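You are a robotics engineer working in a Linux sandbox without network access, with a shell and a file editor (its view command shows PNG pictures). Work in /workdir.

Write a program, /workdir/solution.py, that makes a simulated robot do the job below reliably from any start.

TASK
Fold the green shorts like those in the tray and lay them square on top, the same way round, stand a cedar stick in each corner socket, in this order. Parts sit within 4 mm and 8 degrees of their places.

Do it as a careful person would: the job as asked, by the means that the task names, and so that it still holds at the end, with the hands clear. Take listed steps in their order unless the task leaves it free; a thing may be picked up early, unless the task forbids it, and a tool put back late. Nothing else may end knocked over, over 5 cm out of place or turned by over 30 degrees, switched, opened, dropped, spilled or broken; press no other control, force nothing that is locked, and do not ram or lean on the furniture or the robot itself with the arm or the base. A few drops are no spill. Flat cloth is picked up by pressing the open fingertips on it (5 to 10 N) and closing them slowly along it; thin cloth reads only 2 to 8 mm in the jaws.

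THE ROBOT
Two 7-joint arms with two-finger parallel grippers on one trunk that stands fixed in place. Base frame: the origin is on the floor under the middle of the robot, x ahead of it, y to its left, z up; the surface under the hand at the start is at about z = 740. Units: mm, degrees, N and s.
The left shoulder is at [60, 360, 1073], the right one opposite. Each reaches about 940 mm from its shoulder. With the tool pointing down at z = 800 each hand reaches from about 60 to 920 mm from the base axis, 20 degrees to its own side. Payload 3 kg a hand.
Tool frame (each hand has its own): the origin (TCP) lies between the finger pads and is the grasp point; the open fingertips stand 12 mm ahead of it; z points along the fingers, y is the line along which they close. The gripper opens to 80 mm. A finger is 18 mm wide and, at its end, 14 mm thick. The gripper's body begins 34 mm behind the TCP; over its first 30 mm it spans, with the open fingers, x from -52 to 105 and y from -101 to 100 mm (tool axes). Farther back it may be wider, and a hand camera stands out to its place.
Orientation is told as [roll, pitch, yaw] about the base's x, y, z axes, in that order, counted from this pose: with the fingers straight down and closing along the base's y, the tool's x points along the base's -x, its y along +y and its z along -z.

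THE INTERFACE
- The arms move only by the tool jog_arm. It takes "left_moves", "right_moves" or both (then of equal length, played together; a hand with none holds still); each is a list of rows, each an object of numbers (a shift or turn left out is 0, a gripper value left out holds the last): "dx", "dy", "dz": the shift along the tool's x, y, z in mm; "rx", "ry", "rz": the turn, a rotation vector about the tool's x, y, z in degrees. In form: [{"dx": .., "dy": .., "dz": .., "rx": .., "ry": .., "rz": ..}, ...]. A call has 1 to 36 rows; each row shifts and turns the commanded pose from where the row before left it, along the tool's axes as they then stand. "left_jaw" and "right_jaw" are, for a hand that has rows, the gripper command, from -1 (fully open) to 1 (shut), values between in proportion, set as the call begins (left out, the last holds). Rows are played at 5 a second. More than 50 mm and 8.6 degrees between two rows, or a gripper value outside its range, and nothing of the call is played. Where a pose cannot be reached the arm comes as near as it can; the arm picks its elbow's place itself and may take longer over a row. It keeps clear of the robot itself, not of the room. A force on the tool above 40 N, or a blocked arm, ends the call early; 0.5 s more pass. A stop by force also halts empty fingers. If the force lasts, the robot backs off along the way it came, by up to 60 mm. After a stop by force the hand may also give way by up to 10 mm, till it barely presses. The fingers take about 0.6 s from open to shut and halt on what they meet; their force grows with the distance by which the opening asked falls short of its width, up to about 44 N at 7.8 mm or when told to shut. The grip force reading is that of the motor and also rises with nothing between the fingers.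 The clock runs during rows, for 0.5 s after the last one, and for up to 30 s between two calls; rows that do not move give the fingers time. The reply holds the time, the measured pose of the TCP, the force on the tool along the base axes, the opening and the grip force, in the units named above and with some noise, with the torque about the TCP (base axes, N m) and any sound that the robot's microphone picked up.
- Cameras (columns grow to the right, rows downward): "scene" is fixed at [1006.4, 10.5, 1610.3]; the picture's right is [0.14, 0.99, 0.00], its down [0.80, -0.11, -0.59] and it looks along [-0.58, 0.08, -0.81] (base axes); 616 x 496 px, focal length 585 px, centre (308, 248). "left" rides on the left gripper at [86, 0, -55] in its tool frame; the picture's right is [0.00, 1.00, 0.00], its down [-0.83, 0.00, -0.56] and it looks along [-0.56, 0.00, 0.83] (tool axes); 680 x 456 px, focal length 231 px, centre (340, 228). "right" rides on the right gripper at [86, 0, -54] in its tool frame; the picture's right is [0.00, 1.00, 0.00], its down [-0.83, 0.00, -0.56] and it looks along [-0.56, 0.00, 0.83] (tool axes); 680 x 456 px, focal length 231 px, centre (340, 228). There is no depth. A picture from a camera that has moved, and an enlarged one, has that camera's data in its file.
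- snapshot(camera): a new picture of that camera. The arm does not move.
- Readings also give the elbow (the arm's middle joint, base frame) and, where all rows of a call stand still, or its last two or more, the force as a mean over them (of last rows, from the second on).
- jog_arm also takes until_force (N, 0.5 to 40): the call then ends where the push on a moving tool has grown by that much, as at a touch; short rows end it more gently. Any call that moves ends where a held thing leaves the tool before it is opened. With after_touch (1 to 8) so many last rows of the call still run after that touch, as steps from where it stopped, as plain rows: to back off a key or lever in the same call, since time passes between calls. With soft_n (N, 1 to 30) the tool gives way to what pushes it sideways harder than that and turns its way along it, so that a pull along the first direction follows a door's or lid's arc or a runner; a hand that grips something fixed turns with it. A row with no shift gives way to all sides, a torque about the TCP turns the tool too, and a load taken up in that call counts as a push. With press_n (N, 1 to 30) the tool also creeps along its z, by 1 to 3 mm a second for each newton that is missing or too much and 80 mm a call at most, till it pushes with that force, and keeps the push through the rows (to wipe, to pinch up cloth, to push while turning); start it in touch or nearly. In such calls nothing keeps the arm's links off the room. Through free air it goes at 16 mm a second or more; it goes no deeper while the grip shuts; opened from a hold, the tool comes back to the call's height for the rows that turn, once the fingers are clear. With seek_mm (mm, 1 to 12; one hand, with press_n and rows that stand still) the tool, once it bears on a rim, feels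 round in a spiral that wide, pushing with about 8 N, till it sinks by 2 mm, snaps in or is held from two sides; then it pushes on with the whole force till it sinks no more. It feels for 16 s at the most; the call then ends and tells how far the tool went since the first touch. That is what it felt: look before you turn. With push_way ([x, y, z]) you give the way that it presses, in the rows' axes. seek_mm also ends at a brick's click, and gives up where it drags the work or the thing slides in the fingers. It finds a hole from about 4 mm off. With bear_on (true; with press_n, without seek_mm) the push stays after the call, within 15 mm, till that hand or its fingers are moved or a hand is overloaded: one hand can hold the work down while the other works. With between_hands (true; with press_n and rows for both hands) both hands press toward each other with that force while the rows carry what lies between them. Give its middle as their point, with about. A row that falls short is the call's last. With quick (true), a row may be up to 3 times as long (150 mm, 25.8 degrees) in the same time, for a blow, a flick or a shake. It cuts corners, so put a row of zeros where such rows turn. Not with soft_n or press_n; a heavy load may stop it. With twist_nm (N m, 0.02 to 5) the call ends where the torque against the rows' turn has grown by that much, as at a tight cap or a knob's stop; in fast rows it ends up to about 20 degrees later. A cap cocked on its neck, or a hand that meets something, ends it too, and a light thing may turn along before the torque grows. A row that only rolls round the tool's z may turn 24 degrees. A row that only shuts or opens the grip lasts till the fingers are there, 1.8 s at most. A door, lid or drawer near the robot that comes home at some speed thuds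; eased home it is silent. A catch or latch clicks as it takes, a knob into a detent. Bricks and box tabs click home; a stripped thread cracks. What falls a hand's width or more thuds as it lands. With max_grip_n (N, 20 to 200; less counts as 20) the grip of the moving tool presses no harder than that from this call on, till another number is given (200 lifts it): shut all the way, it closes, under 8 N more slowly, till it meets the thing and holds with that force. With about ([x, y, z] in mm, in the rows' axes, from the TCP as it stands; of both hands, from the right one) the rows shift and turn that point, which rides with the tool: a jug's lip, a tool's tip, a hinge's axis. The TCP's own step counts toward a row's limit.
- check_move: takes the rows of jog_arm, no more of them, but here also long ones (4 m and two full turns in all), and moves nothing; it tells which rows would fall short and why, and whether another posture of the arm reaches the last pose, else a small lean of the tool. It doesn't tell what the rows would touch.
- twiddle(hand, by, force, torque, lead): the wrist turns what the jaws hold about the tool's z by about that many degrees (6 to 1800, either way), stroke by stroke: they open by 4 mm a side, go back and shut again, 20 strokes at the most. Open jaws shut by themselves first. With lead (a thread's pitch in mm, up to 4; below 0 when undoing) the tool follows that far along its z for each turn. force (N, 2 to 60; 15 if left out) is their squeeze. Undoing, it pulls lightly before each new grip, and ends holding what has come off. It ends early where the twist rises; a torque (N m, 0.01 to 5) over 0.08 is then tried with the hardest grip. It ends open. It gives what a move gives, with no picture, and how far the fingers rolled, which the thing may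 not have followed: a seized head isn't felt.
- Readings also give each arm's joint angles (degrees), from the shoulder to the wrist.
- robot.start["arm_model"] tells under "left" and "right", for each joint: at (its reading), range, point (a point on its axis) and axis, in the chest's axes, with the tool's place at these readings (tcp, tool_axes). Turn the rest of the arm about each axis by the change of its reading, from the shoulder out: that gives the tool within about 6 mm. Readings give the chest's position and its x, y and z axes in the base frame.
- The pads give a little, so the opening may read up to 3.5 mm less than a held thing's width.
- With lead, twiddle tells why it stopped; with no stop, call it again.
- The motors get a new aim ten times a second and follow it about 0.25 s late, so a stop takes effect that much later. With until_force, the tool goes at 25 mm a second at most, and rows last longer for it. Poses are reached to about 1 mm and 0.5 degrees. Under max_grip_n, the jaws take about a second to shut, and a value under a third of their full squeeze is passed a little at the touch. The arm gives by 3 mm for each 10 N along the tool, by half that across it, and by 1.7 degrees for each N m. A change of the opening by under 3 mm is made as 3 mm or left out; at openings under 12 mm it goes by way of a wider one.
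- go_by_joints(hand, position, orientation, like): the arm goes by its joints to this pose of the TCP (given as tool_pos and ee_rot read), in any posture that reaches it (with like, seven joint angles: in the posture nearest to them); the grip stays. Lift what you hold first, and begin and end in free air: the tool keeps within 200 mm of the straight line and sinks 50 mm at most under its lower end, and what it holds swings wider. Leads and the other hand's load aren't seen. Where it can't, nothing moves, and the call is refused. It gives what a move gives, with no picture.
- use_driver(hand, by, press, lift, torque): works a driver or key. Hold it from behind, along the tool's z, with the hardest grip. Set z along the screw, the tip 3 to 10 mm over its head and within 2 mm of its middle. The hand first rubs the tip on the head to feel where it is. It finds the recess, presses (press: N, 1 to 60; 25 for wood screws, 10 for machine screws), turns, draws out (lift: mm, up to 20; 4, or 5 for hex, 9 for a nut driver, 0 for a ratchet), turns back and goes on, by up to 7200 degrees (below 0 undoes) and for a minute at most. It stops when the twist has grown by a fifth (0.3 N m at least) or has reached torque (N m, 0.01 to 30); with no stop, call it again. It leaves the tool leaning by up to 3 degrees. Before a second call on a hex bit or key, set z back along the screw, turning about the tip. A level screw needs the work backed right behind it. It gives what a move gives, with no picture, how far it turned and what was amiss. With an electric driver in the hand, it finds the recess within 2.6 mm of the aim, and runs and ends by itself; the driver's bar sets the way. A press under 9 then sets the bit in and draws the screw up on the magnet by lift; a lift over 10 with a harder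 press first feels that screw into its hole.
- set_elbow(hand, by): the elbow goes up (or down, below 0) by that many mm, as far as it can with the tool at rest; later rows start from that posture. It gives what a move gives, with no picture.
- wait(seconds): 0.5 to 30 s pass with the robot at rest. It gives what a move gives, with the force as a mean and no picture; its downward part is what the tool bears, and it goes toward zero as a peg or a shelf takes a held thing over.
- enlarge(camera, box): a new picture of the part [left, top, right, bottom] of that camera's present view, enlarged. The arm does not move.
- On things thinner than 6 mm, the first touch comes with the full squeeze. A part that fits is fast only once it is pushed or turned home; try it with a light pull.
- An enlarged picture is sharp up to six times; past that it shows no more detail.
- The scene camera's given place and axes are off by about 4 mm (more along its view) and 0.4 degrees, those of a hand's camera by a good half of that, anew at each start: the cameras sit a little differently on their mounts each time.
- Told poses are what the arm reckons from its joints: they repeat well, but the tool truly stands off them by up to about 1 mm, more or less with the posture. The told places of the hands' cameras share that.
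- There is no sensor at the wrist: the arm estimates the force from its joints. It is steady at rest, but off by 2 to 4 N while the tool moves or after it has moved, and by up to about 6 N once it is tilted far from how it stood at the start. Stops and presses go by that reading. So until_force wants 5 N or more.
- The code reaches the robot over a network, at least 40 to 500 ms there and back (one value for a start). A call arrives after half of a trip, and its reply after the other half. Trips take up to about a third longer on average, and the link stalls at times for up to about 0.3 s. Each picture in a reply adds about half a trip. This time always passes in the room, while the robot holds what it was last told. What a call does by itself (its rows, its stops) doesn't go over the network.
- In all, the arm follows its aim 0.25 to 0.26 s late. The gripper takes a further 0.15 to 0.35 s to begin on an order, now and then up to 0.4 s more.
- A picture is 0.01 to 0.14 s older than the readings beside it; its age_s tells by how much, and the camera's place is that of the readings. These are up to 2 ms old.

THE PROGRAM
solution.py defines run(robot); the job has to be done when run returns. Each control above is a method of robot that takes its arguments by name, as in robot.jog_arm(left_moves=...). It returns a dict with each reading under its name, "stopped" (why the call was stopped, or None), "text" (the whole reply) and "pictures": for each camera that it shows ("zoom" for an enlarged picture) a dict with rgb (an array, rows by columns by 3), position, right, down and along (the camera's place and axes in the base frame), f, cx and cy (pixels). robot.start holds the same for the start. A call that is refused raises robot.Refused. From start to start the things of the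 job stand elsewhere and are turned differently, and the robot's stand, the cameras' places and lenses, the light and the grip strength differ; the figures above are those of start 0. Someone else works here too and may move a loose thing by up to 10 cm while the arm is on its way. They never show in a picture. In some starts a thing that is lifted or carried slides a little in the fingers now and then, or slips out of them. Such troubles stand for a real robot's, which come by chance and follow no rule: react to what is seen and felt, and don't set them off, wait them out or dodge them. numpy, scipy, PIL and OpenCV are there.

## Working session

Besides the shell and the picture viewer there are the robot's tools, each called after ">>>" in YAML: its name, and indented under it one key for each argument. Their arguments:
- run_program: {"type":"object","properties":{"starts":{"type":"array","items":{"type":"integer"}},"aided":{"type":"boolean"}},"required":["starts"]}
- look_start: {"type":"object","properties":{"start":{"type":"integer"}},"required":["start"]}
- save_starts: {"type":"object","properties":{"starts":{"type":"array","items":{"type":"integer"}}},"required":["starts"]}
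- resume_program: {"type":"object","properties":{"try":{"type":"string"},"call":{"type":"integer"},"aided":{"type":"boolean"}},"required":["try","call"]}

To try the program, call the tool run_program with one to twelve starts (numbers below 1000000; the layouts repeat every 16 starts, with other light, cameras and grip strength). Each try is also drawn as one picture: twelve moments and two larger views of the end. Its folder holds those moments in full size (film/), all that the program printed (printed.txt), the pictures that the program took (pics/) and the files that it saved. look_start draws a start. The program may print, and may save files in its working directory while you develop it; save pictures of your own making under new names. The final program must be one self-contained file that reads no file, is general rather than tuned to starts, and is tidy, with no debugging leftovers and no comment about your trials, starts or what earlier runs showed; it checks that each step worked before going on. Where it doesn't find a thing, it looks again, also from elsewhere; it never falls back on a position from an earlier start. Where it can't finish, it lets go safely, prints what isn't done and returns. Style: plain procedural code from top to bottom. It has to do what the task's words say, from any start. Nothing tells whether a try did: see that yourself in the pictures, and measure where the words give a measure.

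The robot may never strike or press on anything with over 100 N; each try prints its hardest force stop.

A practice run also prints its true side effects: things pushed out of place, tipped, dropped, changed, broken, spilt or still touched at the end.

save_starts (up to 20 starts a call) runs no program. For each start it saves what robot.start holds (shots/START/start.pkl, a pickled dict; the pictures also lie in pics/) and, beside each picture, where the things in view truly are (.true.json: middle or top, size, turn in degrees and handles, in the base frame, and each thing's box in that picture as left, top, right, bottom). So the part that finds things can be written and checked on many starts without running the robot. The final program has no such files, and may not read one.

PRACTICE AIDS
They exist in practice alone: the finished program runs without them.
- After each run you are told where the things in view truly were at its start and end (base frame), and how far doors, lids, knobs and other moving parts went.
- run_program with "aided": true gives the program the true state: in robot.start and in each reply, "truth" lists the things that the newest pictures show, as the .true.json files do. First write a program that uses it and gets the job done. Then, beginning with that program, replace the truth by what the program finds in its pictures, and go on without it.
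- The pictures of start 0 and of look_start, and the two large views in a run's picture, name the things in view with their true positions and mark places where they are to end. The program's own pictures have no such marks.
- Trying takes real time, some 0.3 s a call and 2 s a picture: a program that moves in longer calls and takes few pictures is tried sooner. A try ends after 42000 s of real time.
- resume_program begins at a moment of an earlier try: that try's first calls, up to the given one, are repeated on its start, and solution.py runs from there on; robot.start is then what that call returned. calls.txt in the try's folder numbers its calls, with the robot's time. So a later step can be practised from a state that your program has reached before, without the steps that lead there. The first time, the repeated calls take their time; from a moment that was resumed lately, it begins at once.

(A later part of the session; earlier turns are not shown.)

View /workdir/tmp/a.png

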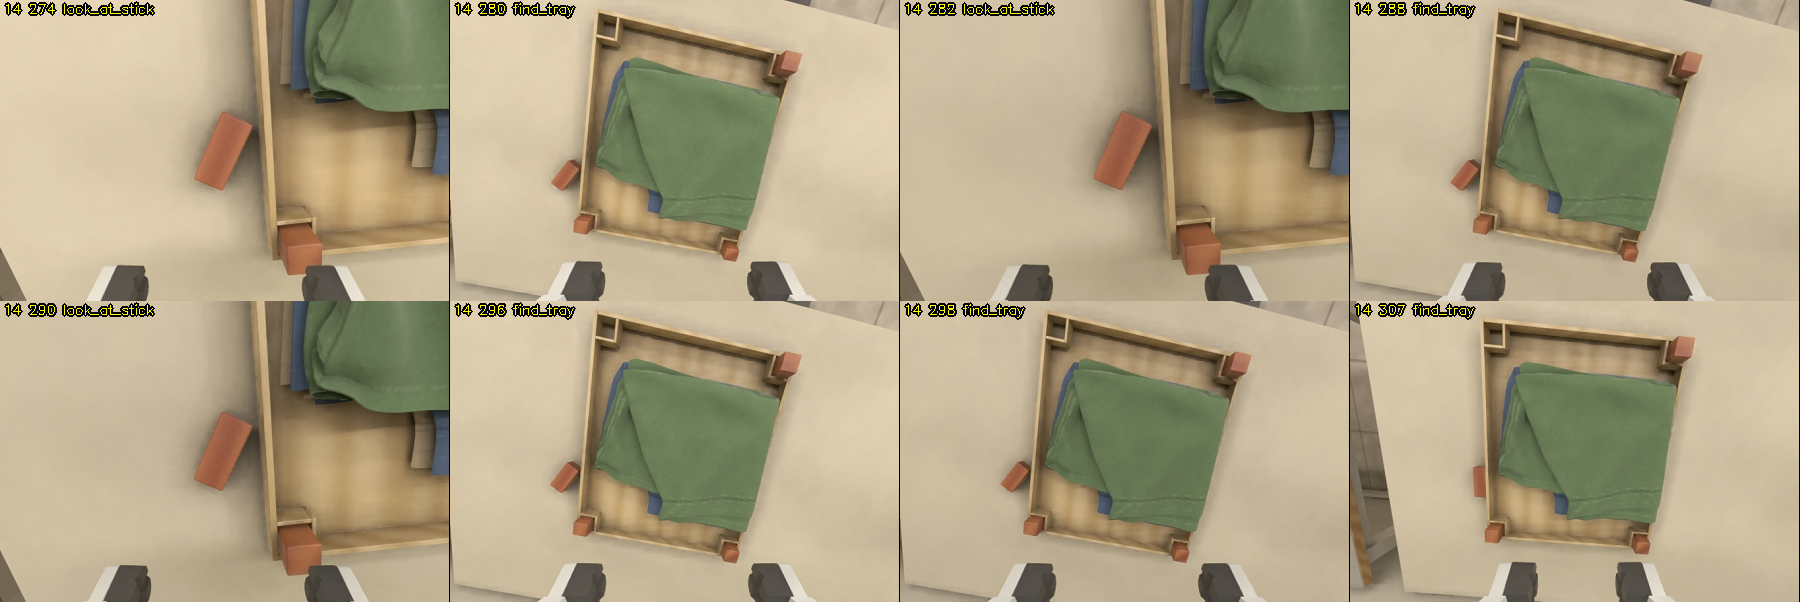

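```bash
cd /workdir && wc -l dev/core_*.py && cat dev/core_cloth.py
```

```text
  393 dev/core_cloth.py
  276 dev/core_motion.py
   58 dev/core_see.py
  281 dev/core_sticks.py
  138 dev/core_things.py
 1146 total

# ---------------------------------------------------------------- handling cloth

def holds_cloth(*hands):
    return all(1 < opening(hand) < 25 for hand in hands)


def pinch(poses, width):
    """Presses the open fingertips on the cloth, closes them and lifts a little. A hand that misses tries again, wider."""
    approach = {hand: [clear_of_things(hand), raised(p, 90)] for hand, p in poses.items()}
    need(travel(approach, **{hand + '_jaw': jaw(width) for hand in poses}), 'a hand cannot get to the cloth')
    for wider, force in ((0, 7), (16, 9), (32, 10)):
        widths = dict.fromkeys(poses, min(width + wider, 80))
        if wider:
            grip(widths)
        move({hand: [raised(p, (widths[hand] / 2 + 14) * abs(tool_axes(p)[2, 1]))] for hand, p in poses.items()}, ease=3)
        grip(widths, rows=4, press_n=force)
        grip(dict.fromkeys(poses, 0), rows=5, press_n=force, max_grip_n=100)
        [state['robot'].snapshot(camera=hand) for hand in poses if PICS]  #dev
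        move({hand: [raised(pose_of(hand), 30)] for hand in poses}, step=25)
        poses = {hand: p for hand, p in poses.items() if not holds_cloth(hand)}
        if not poses:
            return
        print('missed', sys._getframe(1).f_code.co_name, *poses)  #dev
    raise RuntimeError('the cloth is not caught')


def find_shorts(hand, xy, height, meanwhile=None):
    """Looks for the shorts from over this place, then from elsewhere. Gives the places they cover and the picture."""
    for place in (xy, xy + [-40, 220 * SIDE[hand]], xy + [-40, -330 * SIDE[hand]]):
        picture = view(hand, place, height, meanwhile)
        points = cloth_in(picture, place)
        if len(points) > 1000:
            return points, picture
    raise RuntimeError('the shorts are not to be seen')


def easy_yaw(hand, xy, yaw):
    middle = bearing(hand, xy) - SIDE[hand] * 5
    return middle + wrap(yaw - middle, 180)


def at_tip(hand, points, way, depth):
    """The pose that pinches the outline's farthest tip along `way` from its two sides."""
    tip, inward = tip_of(points, way)
    p = pose(tip + depth * inward, TABLE + 17, easy_yaw(hand, tip, heading(inward)))
    if stretch(hand, p) > EASY_REACH[1]:
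        askew = wrap(p[3] - bearing(hand, p), 180)
        p[3] += np.clip(askew, -30, 30) - askew
    return reaching(hand, p, 34, unit(p[3]))


def side_by_side(x, y, z, span, yaws, most=80, lean=0):
    return {hand: reaching(hand, pose((x, y + SIDE[hand] * span / 2), z, yaws[hand], (lean, 0)), most) for hand in HANDS}


def span_of_hands():
    return np.linalg.norm(pose_of('left')[:3] - pose_of('right')[:3])


def draw_cloth(hand, poses, **options):
    need(move({hand: poses}, **options) and holds_cloth(hand), 'the cloth slipped or a hand was stopped')


def carry_cloth(*pairs, **options):
    need(move_both(*pairs, **options) and holds_cloth(*HANDS), 'the cloth slipped or a hand was stopped')


def tighten(most):
    """Parts the hands till the cloth between them is taut, or they are this far apart. Gives their distance."""
    for _ in range(3):
        more = (most - span_of_hands()) / 2
        if more < 2:
            break
        move_both({hand: pose_of(hand) + [0, SIDE[hand] * more, 0, 0, 0, 0] for hand in HANDS}, step=4, ease=1, until_force=6)
        need(holds_cloth(*HANDS), 'the cloth slipped from a hand')
        tension = np.mean([-SIDE[hand] * state['reply'][hand + '_contact_force'][1] for hand in HANDS])
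        log('span', span_of_hands(), tension)  #dev
        if tension > 3.5:
            break
    return span_of_hands()


def trail(start, way, marks, yaw):
    """Poses of the left hand at these distances along `way` and heights over the table."""
    return [reaching('left', pose(start + way * distance, TABLE + height, yaw), 50) for distance, height in marks]


def put_cloth_down(edge):
    """Lays whatever the hands hold on the free part of the table, and takes them away."""
    holders = [hand for hand in HANDS if holds_cloth(hand)][:1]
    for hand in HANDS:
        if hand not in holders:
            grip({hand: 60})
            travel(to_rest(hand))
    for hand in holders:
        yaw = np.clip(pose_of(hand)[3], -70, 70) * (hand == 'left') + 60 * (hand == 'right')
        above = reaching(hand, raised(pose_of(hand), max(TABLE + 500 - pose_of(hand)[2], 0)))
        move({hand: [above] + [reaching(hand, pose((max(edge + 220, 600), 220), TABLE + height, yaw)) for height in (560, 110)]}, ease=3)
        grip({hand: 60})
        travel(to_rest(hand))


# ---------------------------------------------------------------- spreading the shorts
# Hung by one point, the shorts trail a corner of a hem lowest; hung by that, the other leg's.

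def pick_up_shorts(tray):
    """The left hand takes the shorts wherever they lie, and holds them high."""
    points, _ = find_shorts('left', np.array([620.0, 230.0]), 520, to_rest('right'))
    on_table = points[(np.abs(points - tray[:2]) > TRAY_HALF + 35).any(axis=1)]
    if len(on_table) > 2000:
        middle = on_table.mean(axis=0)
        tail = on_table[np.argmax(np.linalg.norm(on_table - middle, axis=1))] - middle
        place = on_table[np.argmin(np.linalg.norm(on_table - middle - 0.42 * tail, axis=1))]
        p = reaching('left', pose(place, TABLE + 32, easy_yaw('left', place, heading(tail))), 20)
        need(travel({'left': [raised(p, 100)]}, left_jaw=jaw(60)), 'a hand cannot get to the cloth')
        move({'left': [p]})
        grip({'left': 0}, max_grip_n=100)
        move({'left': [raised(p, 40)]})
        if not holds_cloth('left'):
            pinch({'left': raised(p, -13)}, 60)
    else:
        middle = tray[:2] + [-30, 70]
        pinch({'left': reaching('left', pose(middle, PILE_TOP + 36, -45), 20)}, 60)
    draw_cloth('left', [reaching('left', pose(middle, TABLE + 440, 0))])


def take_first_corner(start):
    """Trails the hanging shorts over the table, lets go, and takes the tip that trailed last."""
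    way = unit(78)
    path = trail(start, way, [(0, 650), (50, 560), (540, 120), (620, 80)], 0)
    draw_cloth('left', path[:1], ease=4, rest=2)
    draw_cloth('left', path[1:], step=40, ease=3)
    grip({'left': 60})
    points, _ = find_shorts('left', start + way * 280, 450)
    pinch({'left': at_tip('left', points, -way, 22)}, 60)
    if opening('left') > BARE_CORNER:
        grip({'left': 60})
        raise RuntimeError('the first corner is bunched')


def take_second_corner(start, yaw):
    """The left hand hangs the shorts by their corner and trails their lower end. True if the right hand gets its bare tip."""
    way, p = unit(heading([640, 650] - start)), pose_of('left')
    path = trail(start, way, [(-70, 735), (70, 650), (330, 590), (560, 420)], yaw)
    if p[2] < TABLE + 60:
        lifting = trail(p[:2], way, [(100, 310)], p[3]) + trail(p[:2], way, [(100, 660)], yaw)
    else:
        lifting = [reaching('left', pose((start[0] + 90, 400), TABLE + 560, yaw))]
    draw_cloth('left', lifting + path[:1], ease=5, rest=2)
    draw_cloth('left', path[1:], step=40, ease=3)
    points = cloth_in(view('right', start + way * 170, 330), start + way * 170)
    if len(points) < 1000:
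        return False
    tip = at_tip('right', points, -way, 18)
    if stretch('right', tip) > EASY_REACH[1] + 6:
        return False
    pinch({'right': tip}, 52)
    return opening('right') <= BARE_CORNER


def lay_by_corners(near):
    """Stretches the shorts between the hands and lays them down away from the robot, their lower edge at x = near."""
    def hands(x, z):
        return side_by_side(x, CLOTH_LINE, TABLE + z, span, {'left': -90, 'right': 90})

    span, far = min(span_of_hands(), 530) - 10, min(near + 390, 845)
    carry_cloth({hand: raised(pose_of(hand), 150 if pose_of(hand)[2] < TABLE + 160 else 20) for hand in HANDS},
                hands(near + 40, 550), ease=4, rest=1)
    span = min(tighten(605) - 40, 550)
    carry_cloth(hands(near - 15, 495), ease=3, rest=3)
    carry_cloth(hands(near + 25, 420), hands(near + 110, 380), hands(far, 460 + near - far), step=35, ease=3)


def waist_corners(points):
    return {hand: tip_of(points, unit(180 - 28 * SIDE[hand])) for hand in HANDS}


def spread_shorts(tray, edge):
    """Gets the shorts lying open with their waistband toward the robot. Gives the places they cover."""
    start, near = np.array([max(edge + 110, 490), 65]), np.clip(455, edge + 55, edge + 210)
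    pick_up_shorts(tray)
    take_first_corner(start)
    for yaw in (-110, -40, -160, -80):
        single = take_second_corner(start, yaw)
        if single:
            lay_by_corners(near)
        grip({'right': 70})
        if single:
            points, _ = find_shorts('right', np.array([near + 130, CLOTH_LINE - 40]), 500)
            corners = waist_corners(points)
            log('waist', np.linalg.norm(corners['left'][0] - corners['right'][0]), area_of(points))  #dev
            if area_of(points) > 126000 and 300 < np.linalg.norm(corners['left'][0] - corners['right'][0]) < 400:
                grip({'left': 70})
                return points
        travel(to_rest('right'))
    raise RuntimeError('the shorts do not fall open')


def open_legs(points, edge):
    """Peels the shorts up by the waist till the legs' inner flaps fall open, and lays them back."""
    def hands(x, z, most, lean):
        return side_by_side(x, CLOTH_LINE, TABLE + z, span, {'left': -45, 'right': 45}, most, lean)

    pinch({hand: reaching(hand, pose(tip + 19 * inward, TABLE + 17, -45 * SIDE[hand]), 24)
           for hand, (tip, inward) in waist_corners(points).items()}, 54)
    span, start, end = span_of_hands() - 6, (pose_of('left')[0] + pose_of('right')[0]) / 2, max(edge - 45, 390)
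    top = min(start + 375, edge + 605, 835)
    carry_cloth(hands(start + 110, 160, 30, 10), hands(top, 365, 80, 15), step=40, ease=3, rest=3)
    if span < 320:
        span = tighten(335) - 6
    carry_cloth(hands(top - 25, min(top - end - 10, 345), 80, 15), hands(end + 60, 90, 10, 10), hands(end, 24, 0, 4), step=35, ease=3)
    grip(dict.fromkeys(HANDS, 60))
    points, _ = find_shorts('left', np.array([end + 220, CLOTH_LINE]), 540, to_rest('right'))
    log('area', area_of(points))  #dev
    need(area_of(points) > 190000, 'the shorts do not lie flat')
    return points


# ---------------------------------------------------------------- folding the shorts
# Those on the pile are halved along and across: one fold toward the robot, one to its left, the waistband on top at the far side.

def take_side_seams(points):
    """Each hand pinches a side seam where the fold across is to run."""
    seams = {}
    for hand, side in SIDE.items():
        outmost = side * (side * points[:, 1]).max()
        x = end_of(points, 0, outmost - 15 * side, outmost - 115 * side) - LEG_LENGTH
        y = end_of(points, 1, x - 4, x + 4, side) - 15 * side
        seams[hand] = reaching(hand, pose((x, y), TABLE + 17, 89 - side), 16)
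    log('seams', seams['left'][:2], seams['right'][:2])  #dev
    pinch(seams, 40)


def lay_doubled(pile):
    """Hangs the shorts from their side seams and lays them down doubled, the right half on the pile."""
    def hands(x, z, most=60, lean=10, y=pile[1] + 167, drop=30):
        pair = side_by_side(x, y, TABLE + z, span, {'left': 88, 'right': 90}, most, lean)
        return {'left': raised(pair['left'], -drop), 'right': pair['right']}

    fold, span = pile[0] - 131, span_of_hands() - 6
    x, y = (pose_of('left')[:2] + pose_of('right')[:2]) / 2
    carry_cloth({hand: raised(pose_of(hand), 145) for hand in HANDS}, hands(max(x, fold + 130), 330, y=y - 0.1 * (y - pile[1]), drop=0),
                hands(fold + 200, 390, drop=0), ease=4, rest=1)
    span = tighten(550) - 6
    need(span > 490, 'the side seams are not caught')
    carry_cloth(hands(fold + 375, 355, lean=24), ease=3, rest=3)
    state['robot'].snapshot(camera='scene')  #dev
    carry_cloth(hands(fold + 335, 315, lean=14), hands(fold + 255, 280), hands(fold + 150, 195, 10), hands(fold + 55, 108, 0),
                hands(fold, 59, 0), step=30, ease=3)


def lies_doubled(halves, middle):
    """Whether the fold is straight, and waistband and hems lie where they should, on both sides of the fold's middle."""
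    left, right = ((halves[hand] - middle) * [1, SIDE[hand]] for hand in HANDS)
    sag, band = end_of(right, 0, 5, 50, -1), end_of(right, 0, 0, 30)
    corners, hems = ([end_of(half, 0, *strip) for half in (left, right)] for strip in ((140, 155), (225, 255)))
    log('doubled', sag, band, corners, hems)  #dev
    return sag < 27 and 234 < band < 278 and min(corners) > band - 26 and 160 < min(hems) and max(hems) < 226


def fold_across(pile):
    """Lays the held shorts down doubled. Gives the fold's two ends and the outer corners of the hems."""
    for relays_left in (2, 1, 0):
        lay_doubled(pile)
        ends = {hand: pose_of(hand)[:2] for hand in HANDS}
        middle = (ends['left'] + ends['right']) / 2
        grip({'left': 40})
        picture = view('left', middle + [130, 30], 480)
        halves = {hand: cloth_in(picture, middle + [130, 0], z=z) for hand, z in (('left', TABLE + 12), ('right', PILE_TOP + 7))}
        need(len(halves['left']) > 1000, 'the shorts are not to be seen')
        ends['left'] = tip_of(halves['left'], unit(140))[0] + [8, -17]
        if lies_doubled(halves, middle):
            break
        need(relays_left, 'the shorts do not lie evenly doubled')
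        pinch({'left': pose(ends['left'], TABLE + 17, 88)}, 36)
    grip({'right': 40})
    travel({'left': [pose((580, 480), TABLE + 240, 60)], 'right': [raised(pose_of('right'), 140)]})
    return ends, {'left': tip_of(halves['left'], unit(55))[0], 'right': tip_of(halves['right'], unit(-60))[0]}


def take_left_half(ends, hems):
    """The right hand takes the left leg's hem and draws it aside; the left hand takes the fold's left end."""
    log('hems', ends['left'], ends['right'], hems['left'], hems['right'])  #dev
    move({'right': [pose(ends['left'] + [180, -200], TABLE + 220, 190)]})
    pinch({'right': reaching('right', pose(hems['left'] + 17 * unit(225), TABLE + 17, 216), 36, unit(36))}, 46)
    aside = pose(ends['left'] + 172 * unit(-36), TABLE + 55, 144, (6, 8))
    draw_cloth('right', [aside], step=30, ease=3)
    if state['reply']['right_joint angles'][2] < 25:
        go_by_joints('right', aside, ELBOW_OUT)
    pinch({'left': pose(ends['left'], TABLE + 17, 88, (0, -12))}, 34)


def fold_along(ends, hems):
    """Turns the left half over onto the right: the right hand leads with the hem, the left follows with the fold."""
    middle = (ends['left'] + ends['right']) / 2
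    pairs = []
    for x, y, z, hem_way, hem_rise, yaw in TURNING:
        xy = middle + [x, y]
        pairs.append({'left': pose(xy, TABLE + z, min(yaw, bearing('left', xy) + 105), 10 * unit(hem_way) + [0, -25]),
                      'right': pose(xy + 165 * unit(hem_way), TABLE + z + hem_rise, hem_way + 180, [0, 5] - 8 * unit(hem_way))})
    last = pairs[-1]
    last['right'][:3] = [*(hems['right'] + [-8, 20]), PILE_TOP + 28]
    apart = last['left'][:3] - last['right'][:3]
    last['left'][:3] = last['right'][:3] + apart * 168 / np.linalg.norm(apart)
    carry_cloth(*pairs, step=30, ease=3)
    move({'right': [raised(last['right'], -9)]})
    grip({'right': 36})
    move({'right': [raised(pose_of('right'), 90), pose((640, -580), TABLE + 260, 120)]})
    state['robot'].snapshot(camera='right')  #dev
    closing = [pose(ends['right'] + [60, 45], PILE_TOP + 82, -45, (10, -15)), pose(ends['right'] + [34, 0], PILE_TOP + 47, -85, (12, -12)),
               pose(ends['right'] + [12, 0], PILE_TOP + 25, -90, (12, -12))]
    draw_cloth('left', closing, step=20, ease=3)
    state['robot'].snapshot(camera='right')  #dev
    grip({'left': 36})
    travel({'left': [raised(pose_of('left'), 100), REST['left']]})


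def pat_corner(pile):
    """Presses down the corner where the two folds meet."""
    p = pose(pile + [-100, 125], PILE_TOP + 34, 90)
    if travel({'right': [raised(p, 90)]}, right_jaw=jaw(20)):
        move({'right': [p]}, step=30)
        grip({'right': 20}, rows=3, press_n=6)


def inspect_fold(outline):
    """Checks that the folded shorts cover the pile's outline closely and that their top is smooth."""
    pile = middle_of(outline)
    look_from_above('right', pile, 460)
    picture = close_up('right', [*pile, PILE_TOP + 12], 230)
    points = cloth_in(picture, pile, 260, PILE_TOP + 12)
    need(len(points) > 1000, 'the shorts are not on the pile')
    beyond = np.array([outline.min(axis=0) - points.min(axis=0), points.max(axis=0) - outline.max(axis=0)])
    apart = max(KDTree(outline).query(points)[0].max(), KDTree(points).query(outline)[0].max())
    colours, _, places = overhead(picture, PILE_TOP + 17, pile, 150)
    x, y = np.moveaxis(places - pile, -1, 0)
    top = (np.abs(x + 20) < 85) & (y < 135) & (y > 0.42 * x - 25)
    creases = ndimage.gaussian_gradient_magnitude(np.log(colours[..., 1] + 4.0), 1.2)[top] > 0.03
    log('neat', beyond, apart, creases.sum())  #dev
    need(-16 <= beyond.min() and beyond.max() <= 21 and -10 <= beyond.sum(axis=0).min() and apart < 32, 'the shorts do not lie square on the pile')
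    need(creases.mean() < 0.025, 'the shorts do not lie smooth')


def fold_shorts(tray, edge):
    """Folds the shorts onto the pile, starting again whenever a step has not worked. True once they lie neatly."""
    for _ in range(14):
        try:
            points = open_legs(spread_shorts(tray, edge), edge)
            tray, picture = find_tray(tray)
            outline = pile_in(picture, tray[:2], 260)
            need(len(outline) > 5000, 'the pile is not to be seen')
            take_side_seams(points)
            ends, hems = fold_across(middle_of(outline))
            take_left_half(ends, hems)
            fold_along(ends, hems)
            pat_corner(middle_of(outline))
            inspect_fold(outline)
            need(state['robot'].t > AGAIN, 'GOOD')  #dev
            return True
        except RuntimeError as trouble:
            print('The fold has to be started again:', trouble)
            log('AGAIN', trouble)  #dev
            put_cloth_down(edge)
            if state['robot'].t > LIMIT: return False  #dev
        if state['reply']['clock'] > FOLDING_TIME:
            break
    return False


# ---------------------------------------------------------------- the job

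def run(robot):
    state.update(robot=robot, reply=robot.start, yaw={'left': -70.0, 'right': 70.0})
    begin(robot)  #dev
    folded, empty = False, SOCKETS
    try:
        home, edge = survey()
        place = np.minimum(WORK_PLACE, [edge + 386, np.inf, np.inf])
        row = np.array([[max(edge + 60, place[0] - 125) + 70 * step, min(home[1], place[1]) - 222] for step in (3, 2, 1, 0)])
        clear_sticks_away(home, edge, row)
        tray = bring_tray(home, place)
        folded = fold_shorts(tray, edge)
        if folded:
            tray, empty = fill_sockets(tray, edge, row)
        bring_tray(tray, home, by_sticks=not len(empty))
    except RuntimeError as trouble:
        print('Stopped:', trouble)
    travel({**to_rest('left'), **to_rest('right')})
    if not folded:
        print('Not done: the shorts do not lie neatly folded on the pile.')
    if len(empty):
        print('Not done:', len(empty), 'of the sockets have no stick.')
```

```bash
cd /workdir && cat dev/core_motion.py && cat dev/build.py && cat dev/ed.py
```

```text
"""Folds the green shorts onto the pile in the tray, then stands a cedar stick in each corner socket.

The sticks are first lined up out of the way, and the tray is slid to where both hands reach it.
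The shorts are shaken out, laid flat, doubled half on the pile and turned over onto it.
When the sticks are in, the tray is slid back to its place.
"""
import numpy as np
import cv2
from scipy import ndimage
from scipy.optimize import least_squares, minimize
from scipy.spatial import KDTree
from scipy.spatial.transform import Rotation

HANDS = ('left', 'right')
SIDE = {'left': 1.0, 'right': -1.0}
SHOULDER = {'left': np.array([60.0, 360.0, 1073.0]), 'right': np.array([60.0, -360.0, 1073.0])}
TOOL_DOWN = np.diag([-1.0, 1.0, -1.0])
CAMERA_AT = np.array([85.5, 0.0, -54.5])
CAMERA_AXES = np.array([[0.0, 1.0, 0.0], [-0.8269, 0.0, -0.5624], [-0.5624, 0.0, 0.8269]]).T
HAND_EDGE = np.array([[-52.0, y, -34.0] for y in range(-100, 101, 20)])
COLOUR_BLUR = 2.5
CELL = 2.0
TABLE = 740.0
EASY_REACH = (285.0, 695.0)

RIM = TABLE + 36
PILE_TOP = TABLE + 38
TRAY_HALF = np.array([200.0, 175.0])
WALL = 6.0
SOCKETS = np.array([[178.5, 153.5], [178.5, -153.5], [-178.5, 153.5], [-178.5, -153.5]])
SOCKET_HALF = np.array([15.5, 15.5])
STICK = np.array([28.0, 28.0, 62.0])
STICK_CORNERS = (np.indices((2, 2, 2)).reshape(3, -1).T - 0.5) * STICK
SEATED_TOP = TABLE + 67
STICK_HOLD = 51.0
LOW_LIFT = 12.0
PROBES = 2.6 * np.array([[0, 0], [1, 0], [-1, 0], [0, 1], [0, -1], [1, 1], [1, -1], [-1, -1], [-1, 1]])

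WORK_PLACE = np.array([650.0, -235.0, 0.0])
CLOTH_LINE = 285.0
LEG_LENGTH = 193.0
BARE_CORNER = 6.3
FOLDING_TIME = 1500.0
LOOKOUTS = np.array([[530.0, -110.0], [480.0, 120.0], [600.0, -380.0]])
REST = {'left': np.array([600.0, 520.0, 1000.0, 0, 0, 0]), 'right': np.array([610.0, -320.0, 1000.0, 60, 0, 0])}
TURNING = ((70, 220, 90, -45, 10, 80), (160, 130, 160, -58, 10, 50), (190, 10, 185, -68, 0, 20), (150, -85, 175, -68, -35, -10),
           (75, -175, 120, -45, 0, -30))
ELBOW_OUT = (3, 64, 44, 80, -50, 45, -84)

state = {}


# ---------------------------------------------------------------- motion
# A pose is (x, y, z, yaw, lean_x, lean_y): the tool points down, is turned by
# yaw, and its fingers are then leant toward (lean_x, lean_y), all in degrees.

def need(condition, trouble):
    if not condition:
        raise RuntimeError(trouble)


def unit(degrees):
    return np.array([np.cos(np.radians(degrees)), np.sin(np.radians(degrees))])


def heading(vector):
    return np.degrees(np.arctan2(vector[1], vector[0]))


def wrap(angle, period=360.0):
    return (angle + period / 2) % period - period / 2


def pose(xy, z, yaw, lean=(0.0, 0.0)):
    return np.array([xy[0], xy[1], z, yaw, lean[0], lean[1]], float)


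def tilted(point, yaw, tilt):
    """A pose leant about the jaws' closing line, so that the hand's camera rises."""
    return pose(point, point[2], yaw, -tilt * unit(yaw))


def raised(p, dz):
    return p + [0, 0, dz, 0, 0, 0]


def tool_axes(p):
    lean = Rotation.from_rotvec([p[5], -p[4], 0.0], degrees=True)
    return (lean * Rotation.from_euler('z', p[3], degrees=True)).as_matrix() @ TOOL_DOWN


def pose_of(hand):
    reply = state['reply']
    turn = Rotation.from_euler('xyz', reply[hand + '_ee_rot'], degrees=True)
    fingers = turn.apply([0.0, 0.0, -1.0])
    lean = np.degrees(np.arccos(np.clip(-fingers[2], -1, 1))) * unit(heading(fingers))
    upright = Rotation.from_rotvec([-lean[1], lean[0], 0.0], degrees=True) * turn
    yaw = heading(upright.apply([1.0, 0.0, 0.0]))
    last = state['yaw'][hand]
    return np.array([*reply[hand + '_tool_pos'], last + wrap(yaw - last), *lean])


def opening(hand):
    return state['reply'][hand + '_grip_width']


def jaw(width):
    return float(np.clip(1 - width / 40.0, -1, 1))


def jog(**arguments):
    state['reply'] = state['robot'].jog_arm(**arguments)
    return state['reply']


def step_between(a, b):
    axes = tool_axes(a)
    return axes.T @ (b[:3] - a[:3]), Rotation.from_matrix(axes.T @ tool_axes(b)).as_rotvec(degrees=True)


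def move(ways, step=48.0, ease=2, rest=0, **options):
    """Takes each hand in `ways` through its poses, leg by leg together. True unless a stop ended it."""
    most = max(len(poses) for poses in ways.values())
    ways = {hand: np.array([pose_of(hand), *poses, *[poses[-1]] * (most - len(poses))]) for hand, poses in ways.items()}
    cost = 1e-6
    for way in ways.values():
        legs = np.diff(way, axis=0)
        turn = np.hypot(legs[:, 3], np.linalg.norm(legs[:, 4:], axis=1))
        cost = np.maximum(cost, np.maximum(np.linalg.norm(legs[:, :3], axis=1) / step, turn / 8.0))
    marks = np.r_[0.0, np.cumsum(cost)]
    count = int(np.ceil(marks[-1]))
    while True:
        speed = np.convolve(np.ones(count), np.ones(ease))
        along = np.r_[0.0, np.cumsum(speed) / speed.sum(), np.ones(rest)] * marks[-1]
        paths = {hand: np.column_stack([np.interp(along, marks, column) for column in way.T]) for hand, way in ways.items()}
        steps = {hand: [step_between(a, b) for a, b in zip(path, path[1:])] for hand, path in paths.items()}
        if all(np.linalg.norm(turn) < 8.5 for rows in steps.values() for _, turn in rows):
            break
        count += 1
    for first in range(0, len(along) - 1, 36):
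        moves = {hand + '_moves': [dict(zip(('dx', 'dy', 'dz', 'rx', 'ry', 'rz'), map(float, [*shift, *turn])))
                                   for shift, turn in rows[first:first + 36]] for hand, rows in steps.items()}
        reply = jog(**moves, **options)
        for hand, path in paths.items():
            state['yaw'][hand] = path[min(first + 36, len(path) - 1), 3]
        if reply['stopped']:
            return False
    return True


def move_both(*pairs, **options):
    return move({hand: [pair[hand] for pair in pairs] for hand in HANDS}, **options)


def grip(widths, rows=1, **options):
    for hand, width in widths.items():
        options[hand + '_moves'] = [{'dz': 0.0}] * rows
        options[hand + '_jaw'] = jaw(width)
    return jog(**options)


def stretch(hand, p):
    """How far the wrist is from the shoulder in this pose."""
    fingers = tool_axes(p)[:, 2]
    out = p[:3] - 207 * fingers - SHOULDER[hand]
    return np.hypot(out @ fingers, np.linalg.norm(np.cross(out, fingers)) - 88)


def bearing(hand, xy):
    return heading(np.asarray(xy[:2]) - SHOULDER[hand][:2])


def strain(hand, p):
    """By how much the pose lies outside the arm's easy reach or the wrist's range."""
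    turn = SIDE[hand] * (bearing(hand, p) - p[3])
    return max(stretch(hand, p) - EASY_REACH[1], EASY_REACH[0] - stretch(hand, p), 3 * (turn - 190), -3 * (105 + turn), 0.0)


def reaching(hand, p, most=45.0, way=None):
    """The pose, leant along `way` (else the line from the shoulder) as little as brings it within easy reach."""
    way = unit(bearing(hand, p)) if way is None else way
    angles = sorted(np.arange(-most, most + 1, 2.0), key=abs)
    leant = [p + [0, 0, 0, 0, *(angle * way)] for angle in angles]
    return min(leant, key=lambda q: max(stretch(hand, q) - EASY_REACH[1], EASY_REACH[0] - stretch(hand, q), 0.0))


def arrived(hand, p):
    shift, turn = step_between(pose_of(hand), p)
    return np.linalg.norm(shift) < 12 and np.linalg.norm(turn) < 6


def go_by_joints(hand, goal, like):
    orientation = Rotation.from_matrix(tool_axes(goal) @ TOOL_DOWN).as_euler('xyz', degrees=True)
    try:
        state['reply'] = state['robot'].go_by_joints(hand=hand, position=goal[:3].tolist(), orientation=orientation.tolist(),
                                                     like=[float(angle) for angle in like])
    except state['robot'].Refused:
        return
    state['yaw'][hand] = goal[3]


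def travel(ways, **options):
    """Takes empty hands through free air. An arm caught in a poor posture goes the rest by its joints."""
    if not move(ways, ease=3, **options):
        return False
    for hand, poses in ways.items():
        goal, joints = poses[-1], state['reply'][hand + '_joint angles']
        if not arrived(hand, goal) or max(abs(joints[0]), abs(joints[2])) > 105:
            way = SIDE[hand] * bearing(hand, goal)
            go_by_joints(hand, goal, [-way, 15, 0, 120, 0, 50, SIDE[hand] * goal[3] - way])
    return all(arrived(hand, poses[-1]) for hand, poses in ways.items())


def clear_of_things(hand):
    p = pose_of(hand)
    return reaching(hand, raised(p, max(0, TABLE + 140 - p[2])), 30)


def to_rest(hand):
    return {hand: [clear_of_things(hand), REST[hand]]}


def viewpoint(hand, xy, height, yaw=None):
    """A pose from which the hand's camera looks down at the place, as steeply as the arm's reach allows."""
    way = unit(bearing(hand, xy))
    yaw = heading(way) if yaw is None else yaw
    for slant in range(0, 62, 2):
        p = pose(xy - height * np.tan(np.radians(slant)) * way, TABLE + height, yaw, slant * way - 22 * unit(yaw))
        p[:3] -= tool_axes(p) @ CAMERA_AT
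        if stretch(hand, p) < EASY_REACH[1]:
            break
    return p


def look_from_above(hand, xy, height, yaw=None, meanwhile=None):
    travel({hand: [clear_of_things(hand), viewpoint(hand, np.asarray(xy), height, yaw)], **(meanwhile or {})})


# ---------------------------------------------------------------- pictures

def project(picture, points):
    offset = np.asarray(points, float) - picture['position']
    depth = offset @ picture['along']
    return np.stack([picture['cx'] + picture['f'] * (offset @ picture['right']) / depth,
                     picture['cy'] + picture['f'] * (offset @ picture['down']) / depth], axis=-1)


def rays(picture, pixels):
    pixels = np.asarray(pixels, float)
    return (picture['along'] + (pixels[..., :1] - picture['cx']) / picture['f'] * picture['right']
            + (pixels[..., 1:] - picture['cy']) / picture['f'] * picture['down'])


def on_level(picture, pixels, z):
    ray = rays(picture, pixels)
    return picture['position'] + ray * (z - picture['position'][2]) / ray[..., 2:]


def view(hand, xy, height, meanwhile=None):
    look_from_above(hand, xy, height, meanwhile=meanwhile)
    return state['robot'].snapshot(camera=hand)['pictures'][hand]


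def close_up(hand, point, radius):
    """An enlarged picture that shows `radius` mm above and below the point."""
    p = pose_of(hand)
    axes = tool_axes(p)
    x, y, depth = (axes @ CAMERA_AXES).T @ (np.asarray(point, float) - p[:3] - axes @ CAMERA_AT)
    wide = state['robot'].start['pictures'][hand]
    height, width = wide['rgb'].shape[:2]
    half = np.clip(wide['f'] * radius / depth, height / 12, height / 2 - 1)
    column = np.clip(wide['cx'] + wide['f'] * x / depth, half, width - half)
    row = np.clip(wide['cy'] + wide['f'] * y / depth, half, height - half)
    box = [int(column - half), int(row - half), int(column + half), int(row + half)]
    return state['robot'].enlarge(camera=hand, box=box)['pictures']['zoom']

# usage: build.py start start ... (dev build, lane index by start) | build.py final
import sys,pickle
parts=[open('/workdir/dev/'+f).read() for f in ('core_motion.py','core_see.py','core_things.py','core_sticks.py','core_cloth.py')]
src='\n'.join(parts)
if sys.argv[1]=='final':
    src=''.join(l for l in src.splitlines(True) if not l.rstrip().endswith('#dev'))
else:
    lanes={pickle.load(open(f'/workdir/shots/{k}/start.pkl','rb'))['left_tool_pos'][0]:i for i,k in enumerate(sys.argv[1:]) if k!='-'}
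    src+=open('/workdir/dev/hook.py').read()+f'\nLANES={lanes}\n'
open('/workdir/solution.py','w').write(src)
M,V,T,S,C='dev/core_motion.py','dev/core_see.py','dev/core_things.py','dev/core_sticks.py','dev/core_cloth.py'
def sub(f,a,b):
    s=open(f).read(); assert s.count(a)==1,(f,a,s.count(a))
    open(f,'w').write(s.replace(a,b))
```

```bash
cd /workdir && cat dev/core_see.py dev/core_things.py
```

```text
def overhead(picture, z, centre, radius, cell=CELL):
    """The picture redrawn as a map of level z: its colours, where it has any, and each cell's x and y."""
    span = np.arange(-radius, radius + cell / 2, cell)
    places = np.stack(np.meshgrid(centre[0] + span, centre[1] + span, indexing='ij'), axis=-1)
    points = np.dstack([places, np.full(places.shape[:2], z)])
    pixels = project(picture, points).astype(np.float32)
    height, width = picture['rgb'].shape[:2]
    seen = ((points - picture['position']) @ picture['along'] > 1) & (pixels > 1).all(-1) & (pixels < [width - 2, height - 2]).all(-1)
    colours = cv2.remap(cv2.GaussianBlur(picture['rgb'], (0, 0), 1.0), pixels - 0.5, None, cv2.INTER_LINEAR)
    return colours * seen[..., None], seen, places


def tints(colours):
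    """How far green stands above red, and above blue, as logarithms."""
    level = np.log(colours.astype(np.float32) + 4)
    return level[..., 1] - level[..., 0], level[..., 1] - level[..., 2]


def green(colours):
    over_red, over_blue = tints(colours)
    return (over_red > 0.06) & (over_blue > 0.16)


def largest(mask):
    labels, count = ndimage.label(ndimage.binary_opening(mask, np.ones((3, 3))))
    if count == 0:
        return labels > 0
    return ndimage.binary_fill_holes(labels == 1 + np.argmax(np.bincount(labels.ravel())[1:]))


def cloth_in(picture, centre, radius=600.0, z=TABLE + 8):
    """The places that the green shorts cover."""
    colours, seen, places = overhead(picture, z, centre, radius)
    return places[largest(green(colours) & seen)]


def area_of(points):
    return len(points) * CELL ** 2


def middle_of(points):
    return (points.min(axis=0) + points.max(axis=0)) / 2


def tip_of(points, way):
    """The outline's farthest tip along `way`, and the direction from it into the cloth."""
    along = points @ way
    tip = points[along > along.max() - 4].mean(axis=0)
    tip = tip + way * (along.max() - tip @ way)
    inward = points[np.linalg.norm(points - tip, axis=1) < 55].mean(axis=0) - tip
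    return tip, inward / np.linalg.norm(inward)


def end_of(points, axis, low, high, sign=1):
    """The median place of the outline's end along this axis (0 for x, 1 for y), over a strip of the other axis."""
    across = points[:, 1 - axis]
    lines = np.unique(across[(across >= min(low, high)) & (across <= max(low, high))])
    return sign * np.median([(sign * points[across == line, axis]).max() for line in lines]) if len(lines) else np.nan

# ---------------------------------------------------------------- finding the tray, the sticks and the table
# The tray's place is (x, y, yaw). A stick is (middle, axes), with its length along the third axis.

def turned(points, degrees):
    c, s = unit(degrees)
    return np.asarray(points, float) @ [[c, s], [-s, c]]


def in_tray(tray, points):
    return tray[:2] + turned(points, tray[2])


def fit_edges(picture, mix, edges, outward, guess, leeway, swing):
    """The place near `guess` where this mix of the colours best rises outward at the edge points, and how well."""
    light = np.log(cv2.GaussianBlur(picture['rgb'], (0, 0), 1.0) + 4.0) @ mix

    def contrast(shifts, yaw, gap):
        marks = np.array([edges + gap * outward, edges - gap * outward]) @ Rotation.from_euler('z', yaw, degrees=True).as_matrix().T
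        pixels = project(picture, marks + np.pad(guess[:2] + shifts, ((0, 0), (0, 1)))[:, None, None])
        values = ndimage.map_coordinates(light, np.moveaxis(pixels[..., ::-1], -1, 0) - 0.5, order=1)
        return np.tanh((values[:, 0] - values[:, 1]) / 0.35).mean(axis=-1)

    span = np.linspace(-leeway, leeway, 29)
    shifts = np.stack(np.meshgrid(span, span), axis=-1).reshape(-1, 2)
    yaws = guess[2] + np.arange(-swing, swing + 0.5)
    scores = np.array([contrast(shifts, yaw, 2.5) for yaw in yaws])
    row, column = np.unravel_index(np.argmax(scores), scores.shape)
    coarse = np.array([*shifts[column], yaws[row]])
    best = minimize(lambda v: -contrast(v[None, :2], v[2] if swing else guess[2], 1.2)[0], coarse, method='Nelder-Mead',
                    options={'initial_simplex': coarse + np.vstack([np.zeros(3), np.diag([1.0, 1.0, 0.4])])}).x
    return best + [*guess[:2], 0], scores.max()


def fit_rims(picture, holes, guess, leeway, swing):
    """Fits the light rims round these dark holes (middle, half size) of the tray."""
    sides = [([*(middle + half * (way + share * way[::-1])), RIM], [*way, 0]) for middle, half in holes
             for way in unit(np.arange(0, 360, 90)).T.round() for share in np.linspace(-0.8, 0.8, 6 + int(max(half) / 12))]
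    return fit_edges(picture, [0, 1, 0], *np.array(sides).transpose(1, 0, 2), guess, leeway, swing)


def fit_foot(picture, foot, yaw):
    """Fits the red lower end of a held stick, of which the hand's camera sees one face."""
    half = STICK[0] / 2
    sides = [([-half, y, foot[2]], [-1, 0, 0]) for y in np.linspace(-10, 10, 12)]
    sides += [([-half, half * side, foot[2] + z], [0, side, 0]) for z in np.linspace(3, 24, 6) for side in (-1, 1)]
    return fit_edges(picture, [-1, 1, 0], *np.array(sides).transpose(1, 0, 2), np.array([*foot[:2], yaw]), 9, 0)


def tray_in(picture, guess):
    holes = [(0, TRAY_HALF - WALL)] + [(socket, SOCKET_HALF) for socket in SOCKETS]
    tray, score = fit_rims(picture, holes, guess, 40, 20)
    return tray if score > 0.35 else None


def pile_in(picture, centre, radius):
    """The places that the top pair in the tray covers."""
    colours, seen, places = overhead(picture, PILE_TOP, centre, radius)
    over_red, over_blue = tints(colours)
    return places[largest((over_red > 0.03) & (over_blue < -0.07) & seen)]


def cedar_patches(picture):
    """The pixels of each patch of cedar in the picture."""
    colours = cv2.GaussianBlur(picture['rgb'], (0, 0), 1.0)
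    over_red, over_blue = tints(colours)
    mask = (over_red < -0.34) & (over_blue + over_red < 0.08) & (colours[..., 0] > 30)
    labels, count = ndimage.label(ndimage.binary_opening(mask, np.ones((3, 3))))
    return [np.argwhere(labels == label)[:, ::-1] + 0.5 for label in range(1, count + 1)]


def sticks_in(picture):
    """Roughly where sticks are on the table, as far as this picture shows them."""
    places = []
    for patch in cedar_patches(picture):
        place = on_level(picture, patch.mean(axis=0), TABLE + STICK[2] / 2)
        distance = (place - picture['position']) @ picture['along']
        if distance > 0 and len(patch) * (distance / picture['f']) ** 2 > 250 and (np.abs(place[:2] - [580, 0]) < [420, 680]).all():
            places.append(place[:2])
    return places


def fit_stick(picture, patch, stick, hinges, leeway):
    """Moves the stick (by about `leeway` in height) and turns it about these axes till its outline is the patch's."""
    ways = unit(np.arange(0, 360, 10))
    outline = (patch @ ways).max(axis=0)
    scale = (stick[0] - picture['position']) @ picture['along'] / picture['f']

    def moved(v):
        return stick[0] + v[1:4], Rotation.from_rotvec(v[4:] @ hinges, degrees=True).as_matrix() @ stick[1]

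    def misfit(v):
        middle, axes = moved(v)
        gaps = (project(picture, middle + STICK_CORNERS @ axes.T) @ ways).max(axis=0) - outline - COLOUR_BLUR - v[0]
        return np.r_[gaps * scale, 2 * v[0], 2 * v[3] / leeway]

    best = least_squares(misfit, np.zeros(4 + len(hinges)), loss='soft_l1', f_scale=1.5)
    return moved(best.x), np.sqrt(np.mean(best.fun ** 2))


def patch_at(picture, point):
    """The patch of cedar nearest to the point in the picture, or None."""
    least = 200 * (picture['f'] / np.linalg.norm(point - picture['position'])) ** 2
    patches = [patch for patch in cedar_patches(picture) if len(patch) > least]
    return min(patches, key=lambda patch: np.linalg.norm(patch.mean(axis=0) - project(picture, point)), default=None)


def stick_at(picture, xy):
    """The stick nearest to the place, standing, lying or leaning, or None."""
    patch = patch_at(picture, np.array([*xy, TABLE + STICK[2] / 2]))
    if patch is None:
        return None
    fits = [fit_stick(picture, patch, (on_level(picture, patch.mean(axis=0), TABLE + height / 2),
                                       Rotation.from_euler('yz', [tilt, yaw], degrees=True).as_matrix()), np.eye(3)[2:], 1)
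            for tilt, height in ((0, STICK[2]), (90, STICK[0])) for yaw in range(0, 90 + tilt, 45)]
    stick, misfit = min(fits, key=lambda fit: fit[1])
    if misfit > 1.5:
        stick, misfit = min((fit_stick(picture, patch, start, np.eye(3), 60) for start, _ in fits), key=lambda fit: fit[1])
    return stick if misfit < 4 else None


def seated(picture, tray, socket):
    """Whether a stick stands right down in this socket, in a picture taken from over the tray's middle."""
    top = np.array([*in_tray(tray, socket), SEATED_TOP])
    patch = patch_at(picture, top)
    if patch is None:
        return False
    outward = turned(on_level(picture, patch, SEATED_TOP)[:, :2] - top[:2], -tray[2]) * np.sign(socket)
    return (np.abs(outward.max(axis=0) - 12) < 6).all()


def table_edge(picture, tray):
    """The x of the first long straight edge in front of the tray, or None."""
    colours, seen, places = overhead(picture, TABLE, tray[:2] + [-200, 250], 380)
    light = np.log(colours + 4.0)
    steps = np.where(seen[4:] & seen[:-4], np.abs(light[4:] - light[:-4]).max(axis=-1), 0)
    edges = places[:-4, 0, 0][np.median(steps, axis=1) > 0.07]
    return max(edges[edges < tray[0] - TRAY_HALF[0] - 30], default=None)
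```

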